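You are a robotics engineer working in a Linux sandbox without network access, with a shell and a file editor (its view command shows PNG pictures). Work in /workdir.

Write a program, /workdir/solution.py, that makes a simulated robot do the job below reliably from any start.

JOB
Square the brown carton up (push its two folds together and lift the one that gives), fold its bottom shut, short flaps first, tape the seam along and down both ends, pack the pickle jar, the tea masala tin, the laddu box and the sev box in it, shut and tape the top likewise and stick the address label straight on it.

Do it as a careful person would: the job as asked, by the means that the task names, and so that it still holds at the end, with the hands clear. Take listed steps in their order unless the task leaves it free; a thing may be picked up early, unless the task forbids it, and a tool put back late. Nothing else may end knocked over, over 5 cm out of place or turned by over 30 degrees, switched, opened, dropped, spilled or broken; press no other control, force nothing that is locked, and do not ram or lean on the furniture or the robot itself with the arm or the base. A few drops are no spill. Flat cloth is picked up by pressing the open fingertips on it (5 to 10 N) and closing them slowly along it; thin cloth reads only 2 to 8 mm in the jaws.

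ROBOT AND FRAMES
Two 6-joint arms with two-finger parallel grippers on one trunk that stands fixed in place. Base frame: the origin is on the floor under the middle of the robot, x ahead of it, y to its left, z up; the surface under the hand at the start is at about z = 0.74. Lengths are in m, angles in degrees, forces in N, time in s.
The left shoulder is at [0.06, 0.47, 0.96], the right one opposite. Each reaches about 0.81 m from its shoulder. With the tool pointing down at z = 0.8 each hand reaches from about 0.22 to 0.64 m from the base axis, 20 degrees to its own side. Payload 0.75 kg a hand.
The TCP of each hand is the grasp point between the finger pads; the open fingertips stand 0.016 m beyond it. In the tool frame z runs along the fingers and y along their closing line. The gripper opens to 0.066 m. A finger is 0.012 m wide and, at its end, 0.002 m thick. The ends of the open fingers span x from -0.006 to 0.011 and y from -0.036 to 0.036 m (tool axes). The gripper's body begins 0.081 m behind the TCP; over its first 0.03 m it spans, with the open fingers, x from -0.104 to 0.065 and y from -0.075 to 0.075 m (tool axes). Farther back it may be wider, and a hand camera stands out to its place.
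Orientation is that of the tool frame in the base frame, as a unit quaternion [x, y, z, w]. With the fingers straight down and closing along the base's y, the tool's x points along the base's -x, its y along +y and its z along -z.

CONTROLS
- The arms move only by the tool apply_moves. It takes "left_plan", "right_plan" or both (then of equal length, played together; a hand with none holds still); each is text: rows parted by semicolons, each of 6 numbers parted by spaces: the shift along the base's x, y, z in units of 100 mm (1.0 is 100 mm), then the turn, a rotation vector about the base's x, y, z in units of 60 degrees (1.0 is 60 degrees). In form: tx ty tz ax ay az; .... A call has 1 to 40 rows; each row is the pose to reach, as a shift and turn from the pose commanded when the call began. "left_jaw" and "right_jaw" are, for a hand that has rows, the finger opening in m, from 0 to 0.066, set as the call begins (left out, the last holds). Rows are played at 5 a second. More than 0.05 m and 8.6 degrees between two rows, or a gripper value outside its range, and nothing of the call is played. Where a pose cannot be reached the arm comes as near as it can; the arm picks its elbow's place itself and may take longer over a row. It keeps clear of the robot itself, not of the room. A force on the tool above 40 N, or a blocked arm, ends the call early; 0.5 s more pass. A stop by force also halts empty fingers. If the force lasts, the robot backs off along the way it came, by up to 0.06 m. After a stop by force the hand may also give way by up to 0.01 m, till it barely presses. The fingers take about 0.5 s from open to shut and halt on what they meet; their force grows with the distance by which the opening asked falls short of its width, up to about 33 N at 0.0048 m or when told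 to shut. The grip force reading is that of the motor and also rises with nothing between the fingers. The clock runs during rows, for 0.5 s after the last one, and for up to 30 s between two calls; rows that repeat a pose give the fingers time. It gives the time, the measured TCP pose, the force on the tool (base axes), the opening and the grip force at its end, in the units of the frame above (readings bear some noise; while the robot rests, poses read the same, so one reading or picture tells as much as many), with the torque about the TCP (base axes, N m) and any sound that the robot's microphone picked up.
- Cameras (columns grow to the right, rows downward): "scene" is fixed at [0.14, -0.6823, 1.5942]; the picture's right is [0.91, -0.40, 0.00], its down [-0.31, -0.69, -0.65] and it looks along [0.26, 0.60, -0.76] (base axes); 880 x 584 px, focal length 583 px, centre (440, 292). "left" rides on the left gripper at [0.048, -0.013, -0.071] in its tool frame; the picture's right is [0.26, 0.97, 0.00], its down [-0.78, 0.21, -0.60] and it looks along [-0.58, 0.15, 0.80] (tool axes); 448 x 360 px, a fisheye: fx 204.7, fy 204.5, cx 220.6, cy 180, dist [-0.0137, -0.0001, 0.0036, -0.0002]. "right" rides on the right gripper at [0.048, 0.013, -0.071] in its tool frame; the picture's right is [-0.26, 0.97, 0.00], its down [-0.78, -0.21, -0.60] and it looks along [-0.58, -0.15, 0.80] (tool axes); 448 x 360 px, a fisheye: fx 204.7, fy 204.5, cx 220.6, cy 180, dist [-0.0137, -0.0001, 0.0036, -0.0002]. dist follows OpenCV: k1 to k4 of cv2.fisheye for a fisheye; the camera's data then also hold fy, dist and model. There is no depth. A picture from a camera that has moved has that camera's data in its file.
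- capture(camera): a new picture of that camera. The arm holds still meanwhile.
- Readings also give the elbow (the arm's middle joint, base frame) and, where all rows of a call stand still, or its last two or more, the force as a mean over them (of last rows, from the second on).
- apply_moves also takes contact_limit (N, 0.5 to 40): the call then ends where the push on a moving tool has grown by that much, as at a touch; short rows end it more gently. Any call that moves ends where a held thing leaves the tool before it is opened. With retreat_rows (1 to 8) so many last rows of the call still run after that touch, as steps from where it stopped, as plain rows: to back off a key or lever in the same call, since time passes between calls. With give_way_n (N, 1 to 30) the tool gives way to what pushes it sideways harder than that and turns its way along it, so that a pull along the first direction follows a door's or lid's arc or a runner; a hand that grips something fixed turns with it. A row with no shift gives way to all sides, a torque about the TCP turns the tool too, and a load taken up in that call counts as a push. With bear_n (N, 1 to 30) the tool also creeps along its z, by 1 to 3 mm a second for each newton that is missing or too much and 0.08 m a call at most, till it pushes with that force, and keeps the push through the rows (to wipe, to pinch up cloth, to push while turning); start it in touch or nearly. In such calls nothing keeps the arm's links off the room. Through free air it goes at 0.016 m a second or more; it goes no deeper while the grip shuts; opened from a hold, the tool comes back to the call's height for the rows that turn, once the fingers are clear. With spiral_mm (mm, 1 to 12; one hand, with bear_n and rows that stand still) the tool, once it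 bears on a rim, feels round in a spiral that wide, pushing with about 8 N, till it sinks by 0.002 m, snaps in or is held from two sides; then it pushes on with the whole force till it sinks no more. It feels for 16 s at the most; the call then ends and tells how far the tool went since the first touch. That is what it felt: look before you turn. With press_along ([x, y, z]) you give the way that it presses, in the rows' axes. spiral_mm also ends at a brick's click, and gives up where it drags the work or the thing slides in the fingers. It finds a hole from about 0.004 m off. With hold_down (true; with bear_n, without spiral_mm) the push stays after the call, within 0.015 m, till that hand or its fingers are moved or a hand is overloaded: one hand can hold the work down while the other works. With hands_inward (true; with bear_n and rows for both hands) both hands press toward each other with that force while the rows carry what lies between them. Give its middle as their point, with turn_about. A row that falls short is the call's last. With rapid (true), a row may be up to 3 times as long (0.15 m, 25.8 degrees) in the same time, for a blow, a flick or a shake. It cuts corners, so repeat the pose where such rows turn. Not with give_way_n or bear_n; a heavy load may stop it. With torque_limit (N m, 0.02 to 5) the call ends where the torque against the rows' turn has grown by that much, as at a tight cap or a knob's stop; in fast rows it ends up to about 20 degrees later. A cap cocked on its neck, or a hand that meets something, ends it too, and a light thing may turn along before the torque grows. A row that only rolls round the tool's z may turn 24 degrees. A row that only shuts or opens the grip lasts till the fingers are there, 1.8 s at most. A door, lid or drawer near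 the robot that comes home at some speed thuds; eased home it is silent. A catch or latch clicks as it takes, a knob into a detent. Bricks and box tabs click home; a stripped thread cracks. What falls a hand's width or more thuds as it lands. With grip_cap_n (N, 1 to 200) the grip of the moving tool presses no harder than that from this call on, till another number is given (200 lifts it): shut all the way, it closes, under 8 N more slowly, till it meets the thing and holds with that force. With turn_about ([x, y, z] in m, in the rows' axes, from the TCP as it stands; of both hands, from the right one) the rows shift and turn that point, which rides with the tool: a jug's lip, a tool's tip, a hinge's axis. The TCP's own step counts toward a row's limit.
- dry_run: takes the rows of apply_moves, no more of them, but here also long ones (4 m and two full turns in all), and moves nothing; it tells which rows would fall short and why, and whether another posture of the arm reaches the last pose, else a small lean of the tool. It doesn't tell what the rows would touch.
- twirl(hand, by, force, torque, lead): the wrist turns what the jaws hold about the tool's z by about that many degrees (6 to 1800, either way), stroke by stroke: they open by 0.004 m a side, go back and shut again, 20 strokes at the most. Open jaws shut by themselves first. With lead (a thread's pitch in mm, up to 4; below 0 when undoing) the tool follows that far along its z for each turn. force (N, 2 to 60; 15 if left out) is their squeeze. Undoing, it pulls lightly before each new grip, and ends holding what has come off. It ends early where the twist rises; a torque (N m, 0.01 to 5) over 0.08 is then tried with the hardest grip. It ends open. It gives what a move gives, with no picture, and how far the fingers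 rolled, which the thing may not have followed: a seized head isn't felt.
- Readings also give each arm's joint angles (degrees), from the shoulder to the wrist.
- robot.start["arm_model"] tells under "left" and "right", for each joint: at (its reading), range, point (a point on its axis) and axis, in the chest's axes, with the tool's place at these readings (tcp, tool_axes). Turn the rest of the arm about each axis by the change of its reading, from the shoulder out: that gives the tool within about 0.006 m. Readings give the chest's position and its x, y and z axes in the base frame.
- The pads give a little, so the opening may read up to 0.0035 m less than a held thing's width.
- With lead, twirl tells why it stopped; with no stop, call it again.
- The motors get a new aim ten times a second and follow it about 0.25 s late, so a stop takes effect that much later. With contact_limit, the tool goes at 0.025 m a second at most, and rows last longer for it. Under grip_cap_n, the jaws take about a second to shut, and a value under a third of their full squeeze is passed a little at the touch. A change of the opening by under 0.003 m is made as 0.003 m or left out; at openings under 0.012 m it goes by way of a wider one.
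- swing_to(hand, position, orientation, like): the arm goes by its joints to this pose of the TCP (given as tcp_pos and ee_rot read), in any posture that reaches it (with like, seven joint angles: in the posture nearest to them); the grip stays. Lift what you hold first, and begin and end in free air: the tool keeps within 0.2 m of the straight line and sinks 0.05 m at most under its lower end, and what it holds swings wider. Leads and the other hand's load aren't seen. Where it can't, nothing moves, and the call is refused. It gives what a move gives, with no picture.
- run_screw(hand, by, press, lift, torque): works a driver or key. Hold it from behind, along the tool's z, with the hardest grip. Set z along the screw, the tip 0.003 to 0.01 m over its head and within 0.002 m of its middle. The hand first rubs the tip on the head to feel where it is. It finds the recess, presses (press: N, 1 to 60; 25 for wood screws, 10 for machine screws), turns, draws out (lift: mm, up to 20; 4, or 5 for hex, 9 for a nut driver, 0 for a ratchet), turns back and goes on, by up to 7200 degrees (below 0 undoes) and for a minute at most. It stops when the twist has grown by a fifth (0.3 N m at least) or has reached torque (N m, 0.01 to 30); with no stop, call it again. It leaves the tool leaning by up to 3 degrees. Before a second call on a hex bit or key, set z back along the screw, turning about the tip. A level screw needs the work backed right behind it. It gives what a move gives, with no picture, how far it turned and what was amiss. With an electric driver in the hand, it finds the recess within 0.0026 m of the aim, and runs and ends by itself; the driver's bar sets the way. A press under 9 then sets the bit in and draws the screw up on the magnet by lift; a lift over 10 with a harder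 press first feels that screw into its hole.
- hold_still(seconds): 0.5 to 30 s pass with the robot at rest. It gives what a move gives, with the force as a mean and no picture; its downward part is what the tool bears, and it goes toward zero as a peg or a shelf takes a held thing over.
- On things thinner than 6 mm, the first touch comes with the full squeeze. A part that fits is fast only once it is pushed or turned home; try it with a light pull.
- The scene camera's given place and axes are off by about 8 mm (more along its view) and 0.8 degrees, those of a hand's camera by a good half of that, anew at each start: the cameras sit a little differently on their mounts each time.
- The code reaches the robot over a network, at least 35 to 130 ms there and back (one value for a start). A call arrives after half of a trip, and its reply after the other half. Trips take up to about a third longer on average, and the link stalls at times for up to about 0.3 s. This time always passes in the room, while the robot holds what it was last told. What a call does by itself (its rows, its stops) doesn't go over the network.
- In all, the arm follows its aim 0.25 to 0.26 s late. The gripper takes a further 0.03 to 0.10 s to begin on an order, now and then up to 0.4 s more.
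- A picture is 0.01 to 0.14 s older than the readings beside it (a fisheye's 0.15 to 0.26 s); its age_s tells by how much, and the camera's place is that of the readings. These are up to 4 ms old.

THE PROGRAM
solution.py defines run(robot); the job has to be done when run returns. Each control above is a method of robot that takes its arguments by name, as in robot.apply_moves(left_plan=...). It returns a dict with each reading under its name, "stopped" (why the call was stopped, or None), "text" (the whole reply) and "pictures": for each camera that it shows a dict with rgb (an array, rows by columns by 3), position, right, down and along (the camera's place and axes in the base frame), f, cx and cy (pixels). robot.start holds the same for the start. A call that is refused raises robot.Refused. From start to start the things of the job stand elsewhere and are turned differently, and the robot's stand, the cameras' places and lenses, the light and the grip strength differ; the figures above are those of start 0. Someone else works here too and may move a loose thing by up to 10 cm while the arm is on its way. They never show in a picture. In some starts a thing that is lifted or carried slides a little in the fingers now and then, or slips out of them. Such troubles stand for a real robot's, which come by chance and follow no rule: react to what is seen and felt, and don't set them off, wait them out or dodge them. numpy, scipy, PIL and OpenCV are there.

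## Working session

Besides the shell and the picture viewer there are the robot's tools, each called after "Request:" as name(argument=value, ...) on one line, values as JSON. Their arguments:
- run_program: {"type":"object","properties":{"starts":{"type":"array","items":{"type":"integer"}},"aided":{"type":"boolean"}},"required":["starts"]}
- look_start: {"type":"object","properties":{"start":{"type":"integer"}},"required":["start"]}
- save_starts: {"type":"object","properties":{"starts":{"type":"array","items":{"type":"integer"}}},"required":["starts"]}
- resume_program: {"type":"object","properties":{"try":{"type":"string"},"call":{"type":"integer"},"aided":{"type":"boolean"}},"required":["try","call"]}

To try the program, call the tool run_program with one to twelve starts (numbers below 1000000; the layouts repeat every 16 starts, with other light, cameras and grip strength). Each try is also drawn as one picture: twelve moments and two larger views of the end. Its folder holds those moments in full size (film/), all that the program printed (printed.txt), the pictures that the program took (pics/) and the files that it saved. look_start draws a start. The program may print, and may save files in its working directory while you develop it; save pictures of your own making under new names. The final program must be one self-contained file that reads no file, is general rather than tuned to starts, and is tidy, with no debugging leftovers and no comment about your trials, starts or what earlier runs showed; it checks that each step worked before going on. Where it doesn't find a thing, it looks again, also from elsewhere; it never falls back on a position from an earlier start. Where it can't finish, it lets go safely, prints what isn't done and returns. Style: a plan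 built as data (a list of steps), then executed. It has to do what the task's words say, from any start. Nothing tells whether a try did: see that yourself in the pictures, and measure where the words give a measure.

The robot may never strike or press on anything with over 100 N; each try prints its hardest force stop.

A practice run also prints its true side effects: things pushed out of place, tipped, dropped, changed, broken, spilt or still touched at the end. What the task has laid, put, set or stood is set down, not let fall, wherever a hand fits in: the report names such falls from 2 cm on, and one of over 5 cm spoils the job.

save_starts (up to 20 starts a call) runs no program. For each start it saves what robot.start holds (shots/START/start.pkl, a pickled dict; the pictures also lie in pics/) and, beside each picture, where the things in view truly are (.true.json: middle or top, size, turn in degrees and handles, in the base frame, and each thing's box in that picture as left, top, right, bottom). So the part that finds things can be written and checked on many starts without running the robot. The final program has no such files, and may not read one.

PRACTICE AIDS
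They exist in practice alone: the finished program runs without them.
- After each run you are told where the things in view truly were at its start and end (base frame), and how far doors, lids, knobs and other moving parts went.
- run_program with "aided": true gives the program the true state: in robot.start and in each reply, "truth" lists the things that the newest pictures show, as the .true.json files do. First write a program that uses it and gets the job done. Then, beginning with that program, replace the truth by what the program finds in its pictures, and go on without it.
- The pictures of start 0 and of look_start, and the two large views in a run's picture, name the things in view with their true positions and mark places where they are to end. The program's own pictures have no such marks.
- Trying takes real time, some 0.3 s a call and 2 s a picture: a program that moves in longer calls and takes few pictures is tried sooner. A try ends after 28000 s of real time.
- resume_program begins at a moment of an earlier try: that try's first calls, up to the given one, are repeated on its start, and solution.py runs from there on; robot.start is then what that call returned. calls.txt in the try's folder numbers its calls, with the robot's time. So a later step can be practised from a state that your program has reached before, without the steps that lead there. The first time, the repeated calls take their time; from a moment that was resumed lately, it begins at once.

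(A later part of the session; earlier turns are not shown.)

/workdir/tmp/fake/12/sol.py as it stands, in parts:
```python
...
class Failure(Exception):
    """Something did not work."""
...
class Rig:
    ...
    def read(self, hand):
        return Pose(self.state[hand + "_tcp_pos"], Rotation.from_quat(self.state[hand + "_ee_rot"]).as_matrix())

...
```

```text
truly, parts that move: brown carton left bottom flap turns from 90 (shut) to 0 (open) degrees: 0 at the start, -0.3 to 131.8 on the way, 89.9 at the end; brown carton front bottom flap turns from 90 (shut) to 0 (open) degrees: 0 at the start, -1.6 to 90.3 on the way, 90.3 at the end; brown carton left wall turns from 90 (shut) to 0 (open) degrees: 2 at the start, 2 to 134.6 on the way, 89.9 at the end; brown carton back bottom flap turns from 90 (shut) to 0 (open) degrees: 0 at the start, 0 to 90.3 on the way, 90.3 at the end; brown carton right bottom flap turns from 90 (shut) to 0 (open) degrees: -0 at the start, -1.2 to 125.9 on the way, 89.9 at the end; brown carton left top flap turns from 90 (shut) to 0 (open) degrees: 0 at the start, 0 to 0 on the way, -0 at the end; brown carton back wall turns from 90 (shut) to 0 (open) degrees: 178 at the start, 45.4 to 178 on the way, 90.1 at the end; brown carton front top flap turns from 90 (shut) to 0 (open) degrees: 0 at the start, -0.4 to 3 on the way, 1 at the end
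Stopped, as a move was out of reach. Not done: tape the bottom; tip the carton over; stand it on its bottom; spread the short flaps; spread the long flaps; pack the pickle jar; pack the tea masala tin; pack the laddu box; pack the sev box; see that all is packed; raise the long flaps; raise the short flaps; clear the place for taping the top; bring the carton to the tape gun for its top; fold the top's short flaps; fold the top's long flaps; tape the top; put the tape gun back; stick the label on; press the label down; take the hands away

start 9: the program ran to its end; ended at 1089 s after 492 calls; force stops 0; side effects: none; picture: runs/081_start9/film.png
truly, at the start (base frame, m): brown carton middle [0.376, 0.048, 0.742], turned -65.0 degrees; pickle jar middle [0.431, 0.287, 0.78], turned 123.0 degrees; brown carton inside top [0.338, 0.03, 0.813], turned -65.0 degrees; tea masala tin middle [0.391, 0.375, 0.779], turned 109.0 degrees; laddu box middle [0.525, 0.331, 0.764], turned 118.0 degrees; sev box middle [0.484, 0.418, 0.766], turned 118.0 degrees; address label middle [0.332, -0.454, 0.815], turned -100.0 degrees; brown carton back bottom flap middle [0.361, -0.114, 0.751], turned to 0.0 degrees (shut 90.0, open 0.0); brown carton back wall middle [0.436, -0.078, 0.751], turned to 178.0 degrees (shut 90.0, open 0.0); brown carton right bottom flap middle [0.379, -0.144, 0.744], turned to -0.0 degrees (shut 90.0, open 0.0); brown carton front bottom flap middle [0.3, 0.012, 0.742], turned to 0.0 degrees (shut 90.0, open 0.0); brown carton left bottom flap middle [0.289, 0.046, 0.748], turned to 0.0 degrees (shut 90.0, open 0.0); brown carton left wall middle [0.361, 0.08, 0.748], turned to 2.0 degrees (shut 90.0, open 0.0); brown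 carton back top flap middle [0.512, -0.042, 0.751], turned to 0.0 degrees (shut 90.0, open 0.0); brown carton front top flap middle [0.452, 0.084, 0.742], turned to 0.0 degrees (shut 90.0, open 0.0); brown carton left top flap middle [0.433, 0.114, 0.748], turned to 0.0 degrees (shut 90.0, open 0.0)
truly, at the end (base frame, m): brown carton middle [0.4, -0.069, 0.79], turned -36.0 degrees; address label middle [0.339, -0.144, 0.84], turned 54.0 degrees; label feeder middle [0.357, -0.458, 0.777], turned -100.0 degrees; red tape gun middle [0.422, -0.296, 0.769], turned -6.0 degrees; yellow tray middle [0.461, 0.354, 0.746], turned 115.0 degrees; brown carton back top flap middle [0.337, -0.157, 0.838], turned to 90.0 degrees (shut 90.0, open 0.0); brown carton right top flap middle [0.416, -0.169, 0.834], turned to 89.9 degrees (shut 90.0, open 0.0); brown carton back wall middle [0.316, -0.186, 0.79], turned to 90.2 degrees (shut 90.0, open 0.0); brown carton right wall middle [0.445, -0.19, 0.79], turned to 89.8 degrees (shut 90.0, open 0.0); brown carton front top flap middle [0.38, -0.098, 0.838], turned to 90.2 degrees (shut 90.0, open 0.0); brown carton left top flap middle [0.301, -0.086, 0.834], turned to 89.9 degrees (shut 90.0, open 0.0); folded yellow t-shirt middle [0.433, -0.759, 0.77], turned -89.0 degrees; brown carton left wall middle [0.272, -0.065, 0.79], turned to 89.8 degrees (shut 90.0, open 0.0); folded yellow t-shirt middle [0.437, -0.755, 0.75], turned -91.0 degrees
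truly, parts that move: brown carton back bottom flap turns from 90 (shut) to 0 (open) degrees: 0 at the start, 0 to 90.3 on the way, 90 at the end; brown carton back wall turns from 90 (shut) to 0 (open) degrees: 178 at the start, 45.2 to 178 on the way, 90.2 at the end; brown carton right bottom flap turns from 90 (shut) to 0 (open) degrees: -0 at the start, -1.5 to 129.3 on the way, 89.7 at the end; brown carton front bottom flap turns from 90 (shut) to 0 (open) degrees: 0 at the start, -2.6 to 90.3 on the way, 90 at the end; brown carton left bottom flap turns from 90 (shut) to 0 (open) degrees: 0 at the start, -1.1 to 131.6 on the way, 89.7 at the end; brown carton left wall turns from 90 (shut) to 0 (open) degrees: 2 at the start, 2 to 134.8 on the way, 89.8 at the end; brown carton back top flap turns from 90 (shut) to 0 (open) degrees: 0 at the start, -86.7 to 90.3 on the way, 90 at the end; brown carton front top flap turns from 90 (shut) to 0 (open) degrees: 0 at the start, -80.7 to 90.3 on the way, 90.2 at the end
```

```bash
cd /workdir; cat > dev/fails <<'E'
#!/bin/bash
# fails RUN : step + failure lines
for d in /workdir/runs/$(printf %03d $((10#$1)))_start${2:-*}; do echo "# $(basename $d) $(grep -c . $d/log.txt) $(tail -n1 $d/log.txt | cut -c1-60)"; awk '/^==/{s=$2} /^!!|stopped:|heard.*(thud|crack)/{print s, $0}' $d/log.txt | sed -e "s/Failure(//" -e "s/), (/ /g" -e "s/'//g" | cut -c1-${W:-170}; done
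E
chmod +x dev/fails; dev/fails 81
```

```text
# 081_start0 589 == END [449] sim 1024 real 2087
15 !! [269] attempt 0 "the carton isnt where it was") [(pack, 2245 confirm_carton, 1287)]
# 081_start10 712 == END [559] sim 1227 real 2251
2   [70] heard thud
3 !! [90] attempt 0 a move was out of reach) [(stand_up, 1691 carry, 1671 _spied, 2676 move, 434 _play, 636)]
8 !! [202] attempt 0 the tape has gaps) [(tape_seam, 2146)]
14 !! [324] attempt 0 "the carton isnt where it was") [(pack, 2245 confirm_carton, 1287)]
14 !! [348] attempt 1 "the carton isnt where it was") [(pack, 2245 confirm_carton, 1287)]
22 !! [454] attempt 0 "the short flaps dont stay folded") [(fold_short_flaps, 1838)]
# 081_start11 276    mv 228 ('l', [0, 0, 0, 0, 0, 0], [-2, 0, -1])
8 !! [180] attempt 0 the tape has gaps) [(tape_seam, 2146)]
8   [209] stopped: stopped in row 31 (right hand): the arm was blocked; the commanded pose is now the measured one
8 !! [209] attempt 1 a move was stopped in row 31 (right hand): the arm was blocked) [(tape_seam, 2137 lead, 2105 _spied, 2676 move, 434 _play, 636)]
8 !! [214] recovery 2 a move was out of reach) [(withdraw, 2434 put_gun_back, 2082 travel, 538 _spied, 2676 move, 434 _play, 636)]
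8 !! [217] recovery 3 a move was out of reach) [(withdraw, 2429 back_off, 526 _spied, 2676 move, 434 _play, 636)]
8 !! [220] recovery 4 a move was out of reach) [(withdraw, 2429 back_off, 526 _spied, 2676 move, 434 _play, 636)]
# 081_start12 503    mv 394 ('r', [2, 0, 0, 0, 0, 0], [-2, -1, -3])
2   [74] heard thud
8 !! [202] attempt 0 the tape has gaps) [(tape_seam, 2146)]
10 !! [272] attempt 0 the carton has been moved) [(stand_up, 1692 carry, 1669 mind_carton, 1293)]
10 !! [283] attempt 1 the carton has been moved) [(stand_up, 1692 carry, 1669 mind_carton, 1293)]
10 !! [294] attempt 2 the carton has been moved) [(stand_up, 1692 carry, 1669 mind_carton, 1293)]
11 !! [323] attempt 0 "the flaps dont stay spread") [(spread_flaps, 1844)]
11 !! [340] attempt 1 "the flaps dont stay spread") [(spread_flaps, 1844)]
12 !! [357] attempt 0 the hands have no room) [(spread_flaps, 1842 push_flaps, 1823 choose_pair, 513)]
12 !! [365] attempt 1 the hands have no room) [(spread_flaps, 1842 push_flaps, 1823 choose_pair, 513)]
12 !! [373] attempt 2 the hands have no room) [(spread_flaps, 1842 push_flaps, 1823 choose_pair, 513)]
12 !! [381] attempt 3 the hands have no room) [(spread_flaps, 1842 push_flaps, 1823 choose_pair, 513)]
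12 !! [389] attempt 4 the hands have no room) [(spread_flaps, 1842 push_flaps, 1823 choose_pair, 513)]
# 081_start14 245    mv 207 ('r', [-3, -1, 3, 0, 0, 0], [4, 1, 0])
7 !! [170] attempt 0 "the long flaps dont stay folded") [(fold_long_flaps, 1909)]
7 !! [178] attempt 1 the hands have no room) [(fold_long_flaps, 1885 choose_pair, 513)]
7 !! [186] attempt 2 the hands have no room) [(fold_long_flaps, 1885 choose_pair, 513)]
7 !! [194] attempt 3 the hands have no room) [(fold_long_flaps, 1885 choose_pair, 513)]
7 !! [202] attempt 4 the hands have no room) [(fold_long_flaps, 1885 choose_pair, 513)]
# 081_start2 604 == END [477] sim 1073 real 2174
# 081_start3 386    mv 303 ('r', [-2, 1, 0, 0, 0, 0], [0, 0, 1])
15 !! [254] attempt 0 the left hand has no room) [(pack, 2230 choose, 495)]
15 !! [265] attempt 1 the left hand has no room) [(pack, 2230 choose, 495)]
15 !! [276] attempt 2 the left hand has no room) [(pack, 2230 choose, 495)]
15 !! [287] attempt 3 the left hand has no room) [(pack, 2230 choose, 495)]
15 !! [298] attempt 4 the left hand has no room) [(pack, 2230 choose, 495)]
# 081_start4 663 == END [528] sim 1144 real 2203
16 !! [310] attempt 0 "the carton isnt where it was") [(pack, 2245 confirm_carton, 1287)]
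16   [332] stopped: stopped in row 5 (left hand): the held thing left the tool; the commanded pose is now the measured one
16 !! [332] attempt 1 Slipped(a move was stopped in row 5 (left hand): the held thing left the tool) [(pack, 2243 _spied, 2676 move, 434 _play, 636)]
21 !! [387] attempt 0 the carton has been moved) [(bring_to_tape, 2042 carry, 1669 mind_carton, 1293)]
# 081_start6 332    mv 266 ('r', [1, 1, 0, 0, 1, 0], [-3, -1, -2])
8 !! [205] attempt 0 "the carton cant be made out") [(tape_seam, 2142 look, 1244)]
8 !! [219] recovery 1 "the carton cant be made out") [(look, 1244)]
8 !! [233] recovery 2 "the carton cant be made out") [(look, 1244)]
8 !! [247] recovery 3 "the carton cant be made out") [(look, 1244)]
8 !! [261] recovery 4 "the carton cant be made out") [(look, 1244)]
# 081_start9 620 == END [492] sim 1089 real 2087
2   [72] heard thud
15 !! [280] attempt 0 a move was out of reach) [(pack, 2244 travel, 538 _spied, 2676 move, 434 _play, 636)]
15 !! [303] attempt 1 a move was out of reach) [(pack, 2244 travel, 538 _spied, 2676 move, 434 _play, 636)]
26 !! [460] attempt 0 a move was out of reach) [(stick_label, 2357 take_label, 2312 _spied, 2676 move, 434 _play, 636)]
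26 !! [463] recovery 1 a move was out of reach) [(withdraw, 2429 back_off, 526 _spied, 2676 move, 434 _play, 636)]
```

```bash
cd /workdir; for s in 6 11; do echo "#### $s"; sed -n '/^== 5 /,$p' runs/081_start$s/log.txt | grep -v "vantage" | cut -c1-180 | head -75; done
```

```text
#### 6
== 5 bring the carton to the tape gun for its bottom [123] sim 222 real 596
  station [  0.38  -0.15 -38.  ] 0.0085 rough 0.0085 lift 0.0118
  choose carrying 0.0001 [((0.0001), (20, 1, 0.015, 0.016), '<4 L1 joints [41. 38. 33. 14. 89. 44.]..[ 60.  50.  54.  20. 102. 113.]>'), ((0.0189), (0, -1, 0, 0.016), '')]
   mv 124 ('l', [3, -2, -1, 0, -1, 0], [1, -1, 0]) ('r', [3, 4, -10, -2, 2, 0], [3, 4, 1])
  track [126] (373 8 -88.2 th90.4 n-3 f3 l0 r3 R0) q0.39 0.2s true (374 22 -88.1 th91.7 n0 f0 l-0 r1 R0)
   mv 127 ('l', [-3, 2, 0, 0, 1, 0], [4, -2, 0]) ('r', [1, -1, 7, 1, -1, 0], [4, 4, 1])
   mv 128 ('l', [0, -1, 0, 0, 0, 0], [6, -5, 1]) ('r', [-1, 0, -3, 0, 0, 0], [1, 2, 2])
   mv 129 ('l', [0, -1, 0, 0, 0, 0], [6, -6, 0]) ('r', [-1, 1, -1, 0, 0, 0], [-1, 0, 4])
   mv 130 ('l', [3, 0, -2, 1, -1, 0], [-3, 6, 2]) ('r', [0, 0, 2, 1, 2, 0], [2, 2, 1])
   mv 131 ('l', [1, -1, -4, 1, -1, 0], [-2, 4, 0]) ('r', [0, -1, 1, 1, 2, 0], [1, 1, 2])
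   mv 132 ('l', [0, 1, -3, 1, -1, 0], [4, -5, 0]) ('r', [2, 0, 5, 1, 2, 0], [-1, -1, -2])
   mv 133 ('l', [1, -1, -1, 0, 1, -1], [3, -4, 1]) ('r', [-1, 0, 1, -1, 0, 0], [4, 3, 1])
  track [135] (382 -149 -38.1 th90.6 n0 f0 l-3 r3 R0) q0.67 1.0s true (381 -136 -38.1 th90.8 n0 f0 l-1 r-1 R0)
== 6 fold the bottom's short flaps [135] sim 248 real 653
  choose push_flaps 0.0104 [((0.0104), ((142.4826788050931), 25, 0, 135), ''), ((0.0114), ((-37.517321194906906), 15, 0, 45), '')]
   mv 136 ('l', [-1, 1, 1, 0, 1, -1], [2, -7, 2]) ('r', [2, -1, -6, -1, 0, 0], [-6, -3, -2])
  track [138] (380 -148 -38.3 th90.6 n0 f0 l-3 r3 R0) q0.48 0.2s true (381 -136 -38.1 th90.8 n0 f0 l-1 r-1 R0)
   mv 139 ('l', [4, -2, 16, -1, -1, 0], [7, -9, 4]) ('r', [-5, 3, 6, 1, 0, 0], [-1, 3, 6])
   mv 141 ('l', [0, 0, -2, 0, 0, 0], [2, -5, 1]) ('r', [0, -2, 5, 0, -1, 0], [-1, -2, -2])
   mv 142 ('l', [1, -3, -1, 1, -1, 1], [-3, 4, -1]) ('r', [0, 2, 1, 0, 0, 1], [4, 2, 2])
  track [144] (383 -155 -39.7 th89.0 n3 f0 l60 r84 R0) q0.50 1.1s true (384 -140 -39.0 th87.7 n0 f0 l62 r76 R0)
== 7 fold the bottom's long flaps [144] sim 271 real 703
  choose fold_long_flaps 0.0008 [((0.0177), (-68, 1, -0.088, 0.022), ''), ((0.0008), (24, 15, 1, -0.01), '<4 L0@2 ball38 far flap>')]
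   mv 145 ('l', [-1, 3, 2, 1, 0, -1], [0, -1, 1]) ('r', [0, 0, -2, -2, 1, 0], [1, 0, 2])
  track [147] (382 -151 -40.8 th89.0 n3 f0 l60 r84 R0) q0.45 0.2s true (384 -140 -39.0 th87.7 n0 f0 l62 r76 R0)
   mv 148 ('l', [1, -1, -1, 0, 0, 0], [-2, 3, 1])
   mv 149 ('l', [0, 0, 0, 0, 0, 0], [-2, 2, 0])
   mv 150 ('r', [-3, 1, 3, 1, 0, 0], [0, 3, 6])
   mv 151 ('l', [1, 1, 2, -1, 0, 0], [1, 3, 1])
   mv 152 ('r', [0, -1, 2, 0, 0, 0], [0, 0, -2])
  choose push_long_flap right 0.0196 (0.035, (-129.6519314199123), 5, 15, 180) 
   mv 153 ('r', [1, 1, 1, -2, 1, 1], [-2, -4, -1])
   mv 154 ('r', [0, 0, 7, 1, -1, 0], [0, -1, 15])
   mv 155 ('l', [0, 1, 1, 0, 0, 0], [1, -4, -2])
   mv 156 ('l', [0, 0, 3, 0, 0, 0], [1, -4, -1])
  choose push_long_flap left 0.0163 (-0.045, (50.3480685800877), 35, 45, 315) 
   mv 157 ('l', [-1, -2, -4, 1, 1, 1], [4, -4, 0])
   mv 158 ('l', [5, 3, 8, -1, 0, 1], [1, -1, 7])
   mv 160 ('l', [0, 2, 2, 0, 0, 0], [3, -4, -1]) ('r', [1, -1, 1, 0, 0, 0], [0, 0, -2])
   mv 161 ('l', [1, -2, -2, 1, 0, 0], [-3, 5, -2]) ('r', [0, -1, 1, 0, 0, 0], [3, 1, 2])
  track [163] (394 -151 -34.8 th89.5 n51 f51 l84 r87 R0) q0.64 1.2s true (396 -136 -34.0 th89.4 n52 f50 l87 r87 R0)
== 8 tape the bottom [163] sim 326 real 806
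   mv 164 ('r', [-2, 1, -3, 0, 0, 0], [-4, -2, -2])
  find [165] tape gun [ 610. -375.] 0.6 q0.70 0.2s err [ -3. -17.] -1.4
  draw 0.0168 0
   mv 166 ('r', [0, -2, 2, -1, 2, 0], [-3, -1, 2])
  find [167] tape gun [ 611. -378.] 0.2 q0.75 0.1s err [ -2. -20.] -1.8
   mv 168 ('r', [-2, 0, 0, 0, 0, 0], [1, 1, 2])
   mv 169 ('r', [1, -1, 0, 0, 0, 0], [-1, 0, 3])
   mv 170 ('r', [1, 0, 0, 0, 0, 0], [-4, -2, 5])
   mv 171 ('r', [-4, 0, -8, -1, 2, 0], [2, 1, -8])
  held [172] tape gun [-2.  1.  5. -1. -1.  0.] q0.72 true [ 1. 20.  9. -0. -3.  2.]
  grip [ 2.2  0.2 -3.7  0.9 -3.8 -0.3] 0.72 0.0218
   mv 173 ('r', [8, 0, -8, -3, 4, -1], [2, 0, -2])
  held [174] tape gun [ 3.  1.  2.  0. -1. -0.] q0.74 true [-3. -5. -8.  0. -3. -0.]
  grip [-0.6 -0.6 -3.   0.7 -3.  -0.2] 0.74 0.0218
  choose tape_seam left 0.0186 (-0.03, (145.16894986537437), 50, 0, 180) 
   mv 175 ('l', [-2, 2, -8, 1, 0, -1], [-1, 3, 1])
   mv 176 ('l', [1, -3, 23, -2, -1, 0], [0, -1, 10])
   mv 177 ('r', [1, 0, 0, 0, 0, 0], [8, 3, -2])
  [178] heard rip, rip
   mv 178 ('r', [1, 0, 1, 0, 0, 0], [-5, -1, -6])
   mv 179 ('r', [6, -5, 11, -1, -3, 2], [7, -1, 2])
  choose tape_seam left 0.008 (-0.04, (70.16894986537437), 55, 0, 180) 
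   mv 180 ('l', [-1, -2, 9, -1, 0, 0], [0, 0, -2])
   mv 181 ('l', [1, 3, -3, 1, 2, 0], [1, 0, 1])
   mv 182 ('l', [0, -3, 23, -2, 0, 1], [-1, 5, 15])
   mv 183 ('r', [4, -1, 10, -2, -3, 2], [1, -6, -4])
   mv 184 ('r', [-2, 2, 7, -2, -1, 2], [2, -5, -2])
   mv 185 ('r', [0, 2, 13, -4, -2, 3], [0, 2, 5])
  [186] heard snap
   mv 186 ('r', [-2, 2, 5, -1, -1, 1], [2, -5, -5])
   mv 187 ('l', [1, -2, 4, -1, 0, 0], [5, -4, 0])
   mv 188 ('l', [-1, -1, 9, 1, 0, -1], [3, 0, 1])
   mv 189 ('r', [-4, 3, 5, -1, -1, 2], [1, 1, -6])
#### 11
== 5 bring the carton to the tape gun for its bottom [100] sim 178 real 452
  station [  0.36  -0.13 -35.  ] 0.0129 rough 0.0129 lift 0.0129
  choose carrying 0.0063 [((0.0063), (20, 1, -0.015, 0.016), ''), ((0.019), (-10, -1, 0, 0.016), '')]
   mv 101 ('l', [1, 1, -2, 1, 0, 0], [-5, 5, -2]) ('r', [2, -2, -1, -1, -1, 0], [-5, -4, -2])
  track [103] (374 -11 -89.8 th89.6 n0 f0 l0 r0 R0) q0.47 0.2s true (381 -4 -90.6 th91.0 n0 f0 l1 r0 R0)
   mv 104 ('l', [-2, -1, 2, 0, 0, 0], [6, -6, 3]) ('r', [0, 1, 0, 0, 0, 0], [4, 3, 2])
   mv 105 ('l', [0, 1, 1, 0, 0, 0], [4, -4, 1]) ('r', [-3, 1, 1, 0, 0, 0], [4, 5, 1])
   mv 106 ('l', [0, 0, 0, 0, 0, 0], [6, -6, 0]) ('r', [-1, 0, 0, 0, 0, 0], [3, 4, 0])
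   mv 107 ('l', [1, 0, -5, 1, -1, 0], [-4, 7, 0]) ('r', [1, -2, 1, 0, 1, 0], [0, 0, 7])
   mv 108 ('l', [1, -1, -5, 1, -1, 0], [3, -4, 2]) ('r', [2, -3, -2, 0, 1, 0], [1, 0, 2])
   mv 109 ('l', [3, 0, -7, 1, -1, 0], [-4, 6, -2]) ('r', [1, 1, -1, 0, 1, 0], [-6, -5, -2])
  narrow route
   mv 110 ('l', [1, -1, 3, 2, 1, -1], [4, -5, 2]) ('r', [0, -1, 4, 0, 0, -1], [3, 3, 2])
  track [112] (363 -132 -34.8 th89.7 n0 f0 l0 r0 R0) q0.66 1.2s true (369 -124 -34.5 th89.6 n0 f0 l0 r-1 R0)
== 6 fold the bottom's short flaps [112] sim 204 real 522
  choose push_flaps 0.0105 [((0.0105), ((144.8928008815775), 25, 0, 135), ''), ((0.0111), ((-35.10719911842251), 15, 0, 45), '')]
   mv 113 ('l', [-4, 0, 0, 0, 1, -1], [3, -6, 2]) ('r', [1, -1, -4, 0, 0, 0], [-6, -3, -2])
  track [115] (361 -133 -35.1 th89.7 n0 f0 l0 r0 R0) q0.68 0.2s true (369 -124 -34.6 th89.6 n0 f0 l0 r-1 R0)
   mv 116 ('l', [3, 0, 8, 0, -1, 0], [2, -6, 6]) ('r', [-4, 4, 5, 1, 0, 1], [-1, 2, 5])
   mv 118 ('l', [1, 1, -5, 1, 0, 0], [0, -2, -2]) ('r', [1, 0, 1, 0, 0, 0], [-1, -1, -2])
   mv 119 ('l', [2, -1, 4, 0, 0, 1], [4, -5, 2]) ('r', [-1, 0, 3, 0, 0, 1], [3, 2, 2])
  track [121] (366 -134 -36.7 th89.2 n0 f0 l78 r75 R0) q0.67 1.0s true (373 -126 -34.7 th88.1 n0 f0 l78 r74 R0)
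== 7 fold the bottom's long flaps [121] sim 224 real 586
  choose fold_long_flaps 0.0008 [((0.0177), (-68, 1, -0.088, 0.022), ''), ((0.0008), (24, 15, 1, -0.01), '<4 L0@2 ball38 far flap>')]
   mv 122 ('l', [-1, 2, 0, 0, 0, 0], [0, -1, 1]) ('r', [1, -1, -1, -2, 1, 0], [-4, -3, -1])
  track [124] (365 -132 -35.4 th89.2 n0 f0 l78 r75 R0) q0.61 0.2s true (373 -126 -34.7 th88.1 n0 f0 l78 r74 R0)
   mv 125 ('l', [0, -1, 1, 0, 0, 0], [-2, 4, 0])
   mv 126 ('l', [1, -1, 0, 0, 0, 0], [0, 3, 1])
   mv 127 ('r', [-5, 3, 2, 0, 0, 0], [-1, 2, 5])
   mv 128 ('l', [1, 0, 2, -1, 0, 0], [0, 3, 2])
   mv 129 ('r', [-1, 1, 0, 0, 0, 0], [0, -1, -2])
  choose push_long_flap right 0.0196 (0.035, (-126.71847068211689), 5, 15, 180) 
   mv 130 ('r', [1, 0, 3, -2, 1, 1], [-2, -3, -1])
   mv 131 ('r', [1, 1, 5, 1, -1, 0], [3, 0, 10])
   mv 132 ('l', [0, 0, -1, 0, 0, 0], [1, -5, -2])
   mv 133 ('l', [0, -1, 3, 0, 0, 0], [0, -4, -1])
  choose push_long_flap left 0.0116 (-0.06, (53.281529317883134), 5, 45, 180) 
   mv 134 ('l', [0, 1, -3, 0, 1, 0], [-2, 4, 0])
   mv 135 ('l', [4, 0, 11, -1, -1, 0], [1, -3, 7])
   mv 137 ('l', [-2, 0, 1, 0, 0, 0], [2, -4, 0]) ('r', [1, -1, -1, 0, 0, 0], [1, 1, -4])
   mv 138 ('l', [2, -2, -2, 2, 0, 1], [-4, 5, -2]) ('r', [1, 1, 0, 0, 0, 0], [3, 2, 1])
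  track [140] (370 -137 -35.2 th93.9 n51 f48 l84 r90 R0) q0.48 1.0s true (380 -126 -34.5 th92.4 n53 f48 l88 r89 R0)
== 8 tape the bottom [140] sim 279 real 722
   mv 141 ('r', [-5, -1, 0, 0, 0, 0], [-4, 0, -1])
  find [142] tape gun [ 614. -439.] 5.0 q0.74 0.2s err [ -7. -14.] -1.0
  draw 0.0118 5
   mv 143 ('r', [-1, 1, 0, -1, 3, 0], [3, 3, -3])
  find [144] tape gun [ 615. -437.] 5.0 q0.83 0.1s err [ -7. -12.] -1.0
   mv 145 ('r', [2, 1, 2, 0, -1, 0], [1, 1, 2])
   mv 146 ('r', [3, -3, 1, 0, 0, -1], [-2, 0, 2])
   mv 147 ('r', [1, 0, 0, 0, 0, 0], [-3, 0, 3])
   mv 148 ('r', [-8, 1, -11, -1, 3, 1], [2, 1, -8])
  held [149] tape gun [-1.  2.  7. -1. -3.  0.] q0.77 true [ 7. 15. 11. -0. -5.  2.]
  grip [ 0.4 -0.7 -0.1  0.5 -2.2 -0.4] 0.77 0.0217
   mv 150 ('r', [11, -2, -8, -4, 4, 0], [2, 0, -2])
  held [151] tape gun [ 0.  0. -1. -0.  1.  0.] q0.77 true [ -6.   4. -13.  -0.  -1.   1.]
  grip [ 0.1 -0.7 -1.2  0.6 -2.8 -0.4] 0.77 0.0217
  choose tape_seam left 0.0184 (-0.03, (144.80671416345083), 50, 0, 180) 
   mv 152 ('l', [-2, 1, -3, 1, 0, 0], [1, 0, 2])
   mv 153 ('l', [5, 0, 23, -2, -2, -1], [1, -3, 11])
   mv 154 ('r', [2, -2, -1, 0, 0, -1], [7, 1, -2])
  [155] heard rip, rip
   mv 155 ('r', [-1, 0, 4, 0, 0, 0], [-6, -2, -6])
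  [156] heard rip
   mv 156 ('r', [8, -7, 14, -2, -4, 2], [11, -1, 2])
  choose tape_seam left 0.0128 (-0.04, (54.80671416345081), 55, 0, 180) 
   mv 157 ('l', [4, 2, 2, 0, 0, 0], [0, 1, -2])
   mv 158 ('l', [-3, -1, -1, 1, 2, -1], [-6, 5, 0])
   mv 159 ('l', [-1, -4, 20, -2, 1, 1], [3, -2, 13])
  [160] heard rip
   mv 160 ('r', [-1, 3, 21, 1, -3, 2], [0, -4, 3])
  [161] heard rip
   mv 161 ('r', [-4, 1, 8, -2, -1, 2], [3, -6, -2])
  [162] heard rip, rip
   mv 162 ('r', [-1, 2, 23, -4, -3, 4], [-1, 1, 9])
```

View /workdir/runs/081_start6/film.png

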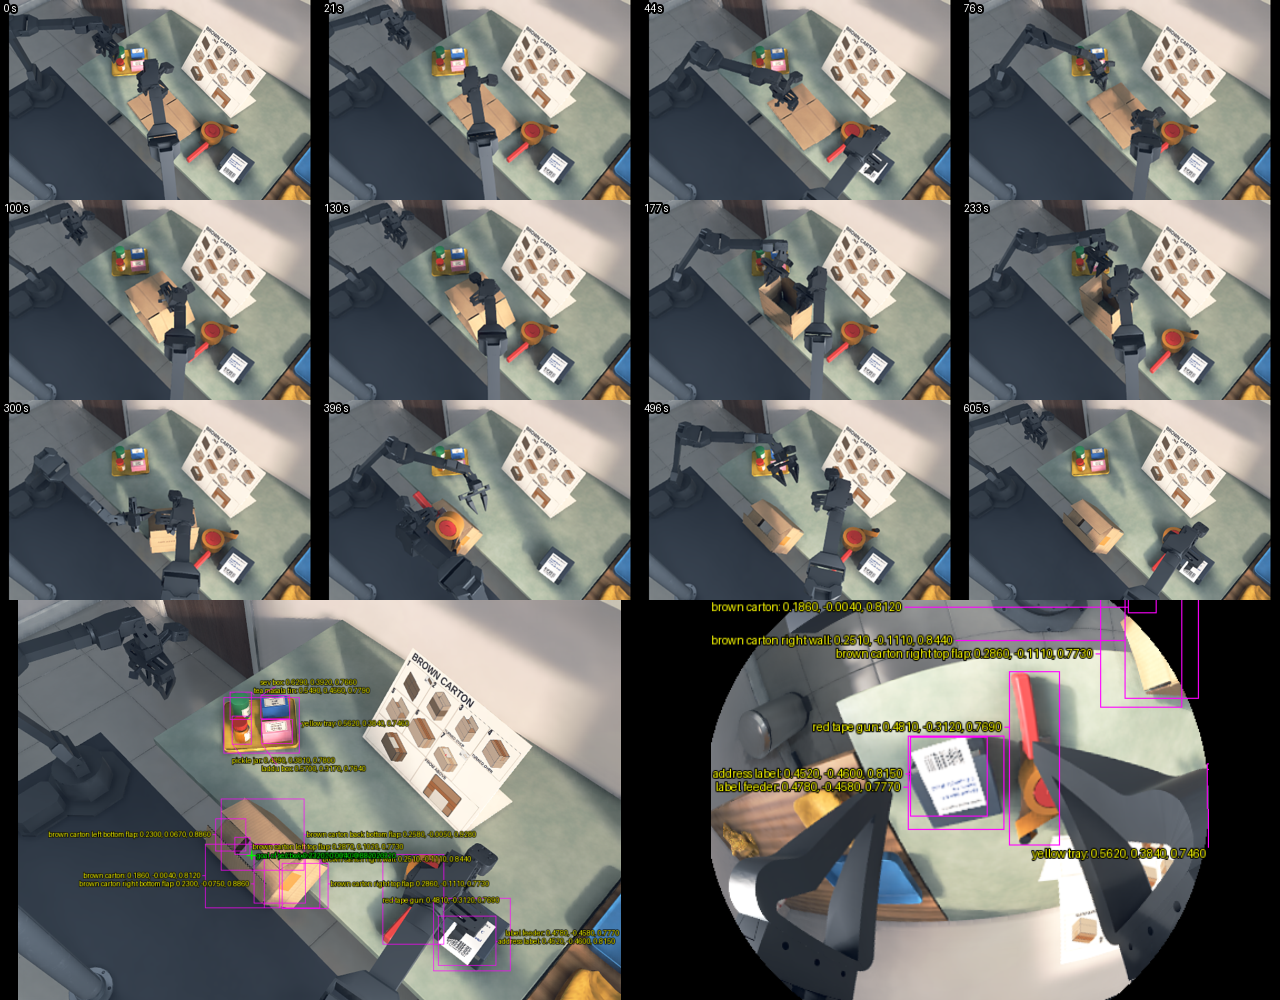

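```bash
cd /workdir; for s in 0 2 3 4 6 9 10 11 12; do echo "#### $s"; awk '/^== /{on=($3=="tape")} on||/^  track/{ if(/^  track/){ if(on) print; else last=$0 } else if(/^== /){print last} else if(/  tape |^!!/) print}' runs/081_start$s/log.txt | cut -c1-190 | head -12; done
```

```text
#### 0
  track [139] (411 -160 -34.2 th90.6 n51 f51 l87 r90 R0) q0.67 1.2s true (413 -156 -34.8 th90.5 n53 f50 l87 r87 R0)
  track [175] (414 -162 -31.6 th90.0 n90 f90 l90 r90 R0) q0.57 0.2s true (416 -157 -31.9 th89.9 n90 f90 l90 r90 R0)
  tape [0.72 0.72 0.73 0.6  0.55 0.54 0.56 0.58 0.61 0.62 0.6  0.6  0.28 0.33 0.32 0.38 0.34 0.35]
  track [380] (393 -159 -40.1 th89.7 n48 f42 l87 r87 R0) q0.64 1.0s true (393 -157 -41.3 th90.1 n52 f40 l87 r87 R0)
  track [416] (396 -163 -39.3 th90.0 n90 f90 l90 r90 R0) q0.67 0.2s true (397 -160 -40.7 th90.2 n90 f90 l90 r90 R0)
  tape [0.61 0.63 0.64 0.58 0.56 0.55 0.53 0.55 0.58 0.6  0.61 0.63 0.63 0.64 0.33 0.43 0.46 0.48]
#### 2
  track [167] (373 -144 -34.1 th91.1 n51 f66 l87 r87 R0) q0.58 2.4s true (377 -144 -33.4 th90.9 n53 f50 l88 r88 R0)
  track [204] (375 -144 -30.9 th90.0 n90 f90 l90 r90 R0) q0.57 0.2s true (378 -145 -30.7 th89.7 n90 f90 l90 r90 R0)
  tape [0.65 0.69 0.71 0.66 0.6  0.59 0.56 0.54 0.52 0.52 0.56 0.6  0.61 0.61 0.66 0.51 0.48 0.45]
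  track [383] (365 -130 -35.9 th90.4 n51 f57 l84 r87 R0) q0.60 1.1s true (367 -131 -35.2 th90.4 n53 f49 l87 r87 R0)
  track [420] (364 -130 -35.6 th90.0 n90 f90 l90 r90 R0) q0.70 0.2s true (368 -131 -35.1 th90.4 n90 f90 l90 r90 R0)
  tape [0.57 0.59 0.6  0.61 0.57 0.57 0.57 0.53 0.52 0.48 0.53 0.55 0.58 0.6  0.71 0.54 0.51 0.46]
#### 3
  track [132] (380 -138 -31.4 th92.2 n51 f54 l87 r87 R0) q0.58 1.1s true (370 -135 -31.7 th91.7 n53 f49 l88 r88 R0)
  track [168] (382 -140 -30.8 th90.0 n90 f90 l90 r90 R0) q0.63 0.2s true (371 -136 -31.4 th91.2 n90 f90 l90 r90 R0)
  tape [0.69 0.66 0.73 0.47 0.47 0.46 0.49 0.5  0.49 0.46 0.44 0.42 0.35 0.36 0.39 0.43 0.43 0.41]
#### 4
  track [163] (372 -132 -34.6 th91.6 n51 f48 l84 r87 R0) q0.62 1.2s true (375 -132 -34.7 th91.0 n53 f48 l88 r88 R0)
  track [200] (373 -129 -33.2 th90.0 n90 f90 l90 r90 R0) q0.58 0.2s true (375 -131 -33.3 th89.8 n90 f90 l90 r90 R0)
  tape [0.66 0.64 0.71 0.57 0.58 0.6  0.59 0.53 0.53 0.5  0.49 0.43 0.47 0.53 0.7  0.52 0.52 0.29]
  track [435] (366 -131 -35.6 th91.0 n51 f51 l87 r87 R0) q0.72 1.1s true (368 -133 -34.9 th90.2 n52 f50 l87 r87 R0)
  track [472] (372 -136 -34.6 th90.0 n90 f90 l90 r90 R0) q0.66 0.2s true (375 -137 -34.1 th90.2 n90 f90 l90 r90 R0)
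  tape [0.49 0.53 0.59 0.59 0.57 0.57 0.57 0.56 0.52 0.5  0.48 0.48 0.53 0.57 0.76 0.54 0.53 0.49]
#### 6
  track [163] (394 -151 -34.8 th89.5 n51 f51 l84 r87 R0) q0.64 1.2s true (396 -136 -34.0 th89.4 n52 f50 l87 r87 R0)
  track [199] (253 -16 -87.6 th90.0 n90 f90 l90 r90 R0) q0.19 0.2s true (251 -4 -90.0 th89.8 n42 f50 l87 r87 R0) tilt 27
  track [199] (253 -15 -87.3 th90.0 n90 f90 l90 r90 R0) q0.17 0.1s true (251 -4 -90.0 th89.8 n42 f50 l87 r87 R0) tilt 27
  track [202] (267 -17 -79.4 th90.0 n90 f90 l90 r90 R0) q0.14 0.3s true (251 -4 -90.0 th89.7 n42 f50 l87 r87 R0) tilt 27
  track [202] (254 -14 -88.7 th90.0 n90 f90 l90 r90 R0) q0.18 0.2s true (251 -4 -90.0 th89.7 n42 f50 l87 r87 R0) tilt 27
  track [205] (253 -14 -98.2 th90.0 n90 f90 l90 r90 R0) q0.16 0.4s true (251 -4 -90.0 th89.7 n42 f50 l86 r87 R0) tilt 27
  track [205] (255 -14 -97.7 th90.0 n90 f90 l90 r90 R0) q0.13 0.3s true (251 -4 -90.0 th89.7 n42 f50 l86 r87 R0) tilt 27
!! [205] attempt 0 Failure("the carton can't be made out") [('tape_seam', 2142), ('look', 1244)]
  track [213] (253 -26 -90.2 th90.0 n90 f90 l90 r90 R0) q0.18 0.3s true (251 -4 -89.9 th89.7 n42 f50 l86 r87 R0) tilt 27
  track [213] (253 -25 -90.2 th90.0 n90 f90 l90 r90 R0) q0.18 0.2s true (251 -4 -89.9 th89.7 n42 f50 l86 r87 R0) tilt 27
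  track [216] (250 -13 -87.3 th84.3 n87 f84 l87 r87 R0) q0.20 2.1s true (251 -4 -90.0 th89.6 n42 f50 l86 r87 R0) tilt 27
  track [216] (251 -14 -88.3 th85.4 n87 f84 l90 r87 R0) q0.22 1.9s true (251 -4 -90.0 th89.6 n42 f50 l86 r87 R0) tilt 27
#### 9
  track [151] (364 -139 -35.6 th90.5 n51 f54 l84 r90 R0) q0.57 2.2s true (360 -136 -35.7 th90.1 n52 f45 l87 r87 R0)
  track [187] (363 -139 -33.4 th90.0 n90 f90 l90 r90 R0) q0.61 0.2s true (359 -136 -33.9 th89.8 n90 f90 l90 r90 R0)
  tape [0.63 0.65 0.67 0.67 0.66 0.68 0.68 0.7  0.71 0.69 0.69 0.7  0.68 0.67 0.77 0.54 0.51 0.5 ]
  track [412] (362 -129 -36.4 th91.1 n51 f51 l87 r87 R0) q0.75 1.3s true (358 -127 -36.1 th90.2 n52 f50 l87 r87 R0)
  track [448] (362 -130 -35.9 th90.0 n90 f90 l90 r90 R0) q0.68 0.2s true (358 -127 -36.1 th90.2 n90 f90 l90 r90 R0)
  tape [0.44 0.47 0.51 0.68 0.68 0.7  0.71 0.7  0.71 0.7  0.71 0.7  0.69 0.67 0.47 0.6  0.62 0.66]
#### 10
  track [162] (368 -134 -31.3 th90.9 n54 f48 l90 r87 R0) q0.57 1.2s true (366 -130 -32.9 th91.1 n53 f49 l88 r88 R0)
  track [198] (304 -90 -32.5 th90.0 n90 f90 l90 r90 R0) q0.55 0.2s true (303 -88 -33.3 th89.7 n90 f90 l90 r90 R0)
  tape [ 0.   -0.01  0.01 -0.    0.21  0.48  0.46  0.45  0.47  0.49  0.51  0.52  0.53  0.55  0.56  0.54  0.53  0.51]
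!! [202] attempt 0 Failure('the tape has gaps') [('tape_seam', 2146)]
  track [210] (306 -90 -32.6 th90.0 n90 f90 l90 r90 R0) q0.59 0.2s true (303 -88 -33.4 th89.7 n90 f90 l90 r90 R0)
  track [246] (309 -93 -31.1 th90.0 n90 f90 l90 r90 R0) q0.51 0.2s true (307 -91 -32.1 th89.6 n90 f90 l90 r90 R0)
  tape [0.68 0.67 0.7  0.5  0.49 0.48 0.5  0.47 0.5  0.5  0.52 0.54 0.54 0.54 0.42 0.61 0.6  0.62]
  track [490] (361 -131 -36.0 th91.8 n51 f51 l84 r84 R0) q0.63 1.1s true (357 -131 -36.5 th90.4 n53 f50 l87 r87 R0)
  track [526] (363 -133 -35.2 th90.0 n90 f90 l90 r90 R0) q0.64 0.2s true (358 -132 -36.3 th90.4 n90 f90 l90 r90 R0)
  tape [0.46 0.48 0.63 0.5  0.51 0.55 0.57 0.55 0.56 0.57 0.59 0.58 0.57 0.57 0.56 0.59 0.58 0.57]
#### 11
  track [140] (370 -137 -35.2 th93.9 n51 f48 l84 r90 R0) q0.48 1.0s true (380 -126 -34.5 th92.4 n53 f48 l88 r89 R0)
  track [176] (295 -75 -37.8 th90.0 n90 f90 l90 r90 R0) q0.66 0.2s true (302 -68 -36.7 th89.9 n90 f90 l90 r90 R0)
  tape [-0.01 -0.01 -0.02 -0.01 -0.   -0.    0.54  0.57  0.57  0.52  0.51  0.49  0.5   0.52  0.55  0.54  0.55  0.58]
!! [180] attempt 0 Failure('the tape has gaps') [('tape_seam', 2146)]
  track [188] (295 -77 -37.5 th90.0 n90 f90 l90 r90 R0) q0.57 0.2s true (302 -68 -36.8 th89.9 n90 f90 l90 r90 R0)
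!! [209] attempt 1 Failure('a move was stopped in row 31 (right hand): the arm was blocked') [('tape_seam', 2137), ('lead', 2105), ('_spied', 2676), ('move', 434), ('_play', 636)]
!! [214] recovery 2 Failure('a move was out of reach') [('withdraw', 2434), ('put_gun_back', 2082), ('travel', 538), ('_spied', 2676), ('move', 434), ('_play', 636)]
!! [217] recovery 3 Failure('a move was out of reach') [('withdraw', 2429), ('back_off', 526), ('_spied', 2676), ('move', 434), ('_play', 636)]
!! [220] recovery 4 Failure('a move was out of reach') [('withdraw', 2429), ('back_off', 526), ('_spied', 2676), ('move', 434), ('_play', 636)]
#### 12
  track [161] (378 -138 -34.6 th92.3 n51 f51 l90 r90 R0) q0.60 2.3s true (380 -140 -34.8 th91.4 n53 f51 l88 r88 R0)
  track [198] (320 -96 -35.0 th90.0 n90 f90 l90 r90 R0) q0.71 0.2s true (324 -100 -35.1 th89.7 n90 f90 l90 r90 R0)
  tape [ 0.    0.   -0.02  0.01 -0.    0.41  0.61  0.6   0.56  0.53  0.49  0.51  0.52  0.45  0.38  0.44  0.45  0.44]
!! [202] attempt 0 Failure('the tape has gaps') [('tape_seam', 2146)]
  track [210] (321 -98 -34.3 th90.0 n90 f90 l90 r90 R0) q0.58 0.2s true (325 -100 -35.1 th89.7 n90 f90 l90 r90 R0)
  track [248] (330 -103 -32.8 th90.0 n90 f90 l90 r90 R0) q0.61 0.2s true (332 -104 -33.1 th89.7 n90 f90 l90 r90 R0)
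  tape [0.75 0.76 0.75 0.62 0.55 0.5  0.48 0.5  0.53 0.52 0.46 0.36 0.32 0.32 0.47 0.41 0.42 0.42]
```

```bash
cd /workdir; cat > /tmp/t.py <<'E'
import re,sys
for s in (0,2,3,4,9,10,11,12,6):
    L=open(f'/workdir/runs/081_start{s}/log.txt').read().split('\n')
    idx=[i for i,l in enumerate(L) if l.startswith('  choose tape_seam left')][::2]
    for i in idx:
        rows=[];rip=''
        for l in L[i+1:i+26]:
            if 'heard' in l: rip=l.split('heard')[1].replace('rip','r').replace('snap','S').replace(',','').replace(' ','')
            m=re.match(r"   mv \d+ \('(.)', \[(.*?)\], \[(.*?)\]\)",l)
            if m: rows.append((m[1],m[2].split(', '),m[3].replace(' ',''),rip)); rip=''
        pick=[1,3,4,7,8,9,10,11]
        print(s,' | '.join(f"{rows[k][0]}{rows[k][1][2]}[{rows[k][2]}]{rows[k][3]}" for k in pick if k<len(rows)))
E
python3 /tmp/t.py
```

```text
0 l23[1,-2,12] | r6[-2,0,-4]r | r19[4,2,4]rr | l21[2,-1,12] | r21[0,-1,-1]rrr | r8[1,-4,-4]r | r8[-6,4,-2]r | r10[1,-4,-5]S
0 l24[1,-2,12] | r2[-4,0,-4]rr | r19[3,0,5]rr | l20[-2,3,10] | r20[0,-3,6]rrr | r4[1,-4,-3]r | r5[-6,4,-2]rSr | r4[1,-4,-4]S
2 l23[1,-1,11] | r0[-5,-1,-6]rr | r20[3,2,6]rr | l20[2,-3,16] | r20[0,-3,5]rrr | r1[2,-4,-5]rr | r2[-6,5,-2]r | r2[2,-4,-5]S
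2 l22[-1,1,12] | r0[-4,-1,-4]rr | r19[4,2,4]rr | l19[-2,4,14] | r20[0,-3,5]rrr | r1[1,-5,-3]r | r5[-8,6,-2]rSr | r3[1,-4,-4]S
3 l22[1,-2,12] | r2[-7,-1,-7]rr | r20[6,2,7]rr | l19[2,-2,14] | r21[0,-4,5]rrr | r5[0,-4,-3]rr | r6[-7,5,-2]r | r6[1,-6,-5]S
4 l23[0,-1,12] | r5[-5,-1,-6]rr | r22[4,2,6]rr | l19[4,-3,17] | r19[0,-2,2]rrr | r5[2,-5,-3]r | r8[-6,6,-2]r | r8[1,-5,-6]S
4 l21[-1,3,14] | r3[-4,-1,-5]rSrSr | r25[4,1,7]rr | l19[-4,4,10] | r23[1,-4,8]rrr | r4[1,-4,-3]rr | r5[-7,4,-2]rSr | r6[0,-5,-4]rS
9 l23[0,-2,13] | r4[-6,-1,-6]rr | r18[3,0,6]rr | l21[3,-2,14] | r20[0,-4,4]rrr | r4[1,-6,-5]r | r6[-6,4,-2]r | r4[1,-4,-6]S
9 l22[0,-2,12] | r3[-4,-1,-6]rr | r17[4,1,4]rr | l20[-1,2,12] | r19[0,-4,4]rrr | r1[2,-5,-3]r | r6[-7,4,-2]rSr | r2[1,-5,-4]rS
10 l21[1,-2,11] | r-1[-5,-1,-7]rr | r12[9,-2,2]r | l20[3,-2,15] | r19[0,-3,5]rr | r6[2,-5,-2]rr | r19[-2,3,9]rr | r21[2,-5,9]r
10 l17[0,-2,12] | r2[-4,-2,-6]rr | r19[3,2,5]rr | l19[1,-1,13] | r19[0,-4,5]rrr | r-1[3,-7,-5]r | r0[-7,4,-2]r | r-1[1,-6,-5]S
10 l18[0,0,11] | r-2[-4,-1,-6]rSrSr | r17[4,2,6]rr | l19[-4,4,12] | r18[1,-4,7]rrr | r-2[1,-5,-4]r | r-1[-7,6,-2]rSr | r-2[2,-4,-5]rS
11 l23[1,-3,11] | r4[-6,-2,-6]rr | r14[11,-1,2]r | l20[3,-2,13] | r21[0,-4,3]r | r8[3,-6,-2]r | r23[-1,1,9]rr | r26[2,-4,8]rr
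11 l20[-1,0,13] | r3[-4,-2,-6]rr | r20[3,1,5]rr | l20[2,-1,13] | r20[0,-4,5]rrr | l0[1,0,1]r | l11[-1,1,-2] | l9[3,-1,1]
12 l23[0,-2,11] | r2[-6,-2,-6]rr | r15[8,-3,3]r | l20[2,-1,12] | r22[0,-4,6]rr | r8[2,-5,0]rrr | r23[-1,2,10]r | r25[2,-4,10]rr
12 l21[0,-2,12] | r4[-4,0,-6]rr | r21[4,2,7]rr | l19[2,-1,12] | r21[0,-4,6]rrr | r2[2,-7,-4]r | r4[-6,4,-1]r | r2[1,-5,-6]S
6 l23[0,-1,10] | r1[-5,-1,-6]rr | r11[7,-1,2] | l23[-1,5,15] | r10[1,-6,-4] | r7[2,-5,-2] | r13[0,2,5] | r5[2,-5,-5]S
```

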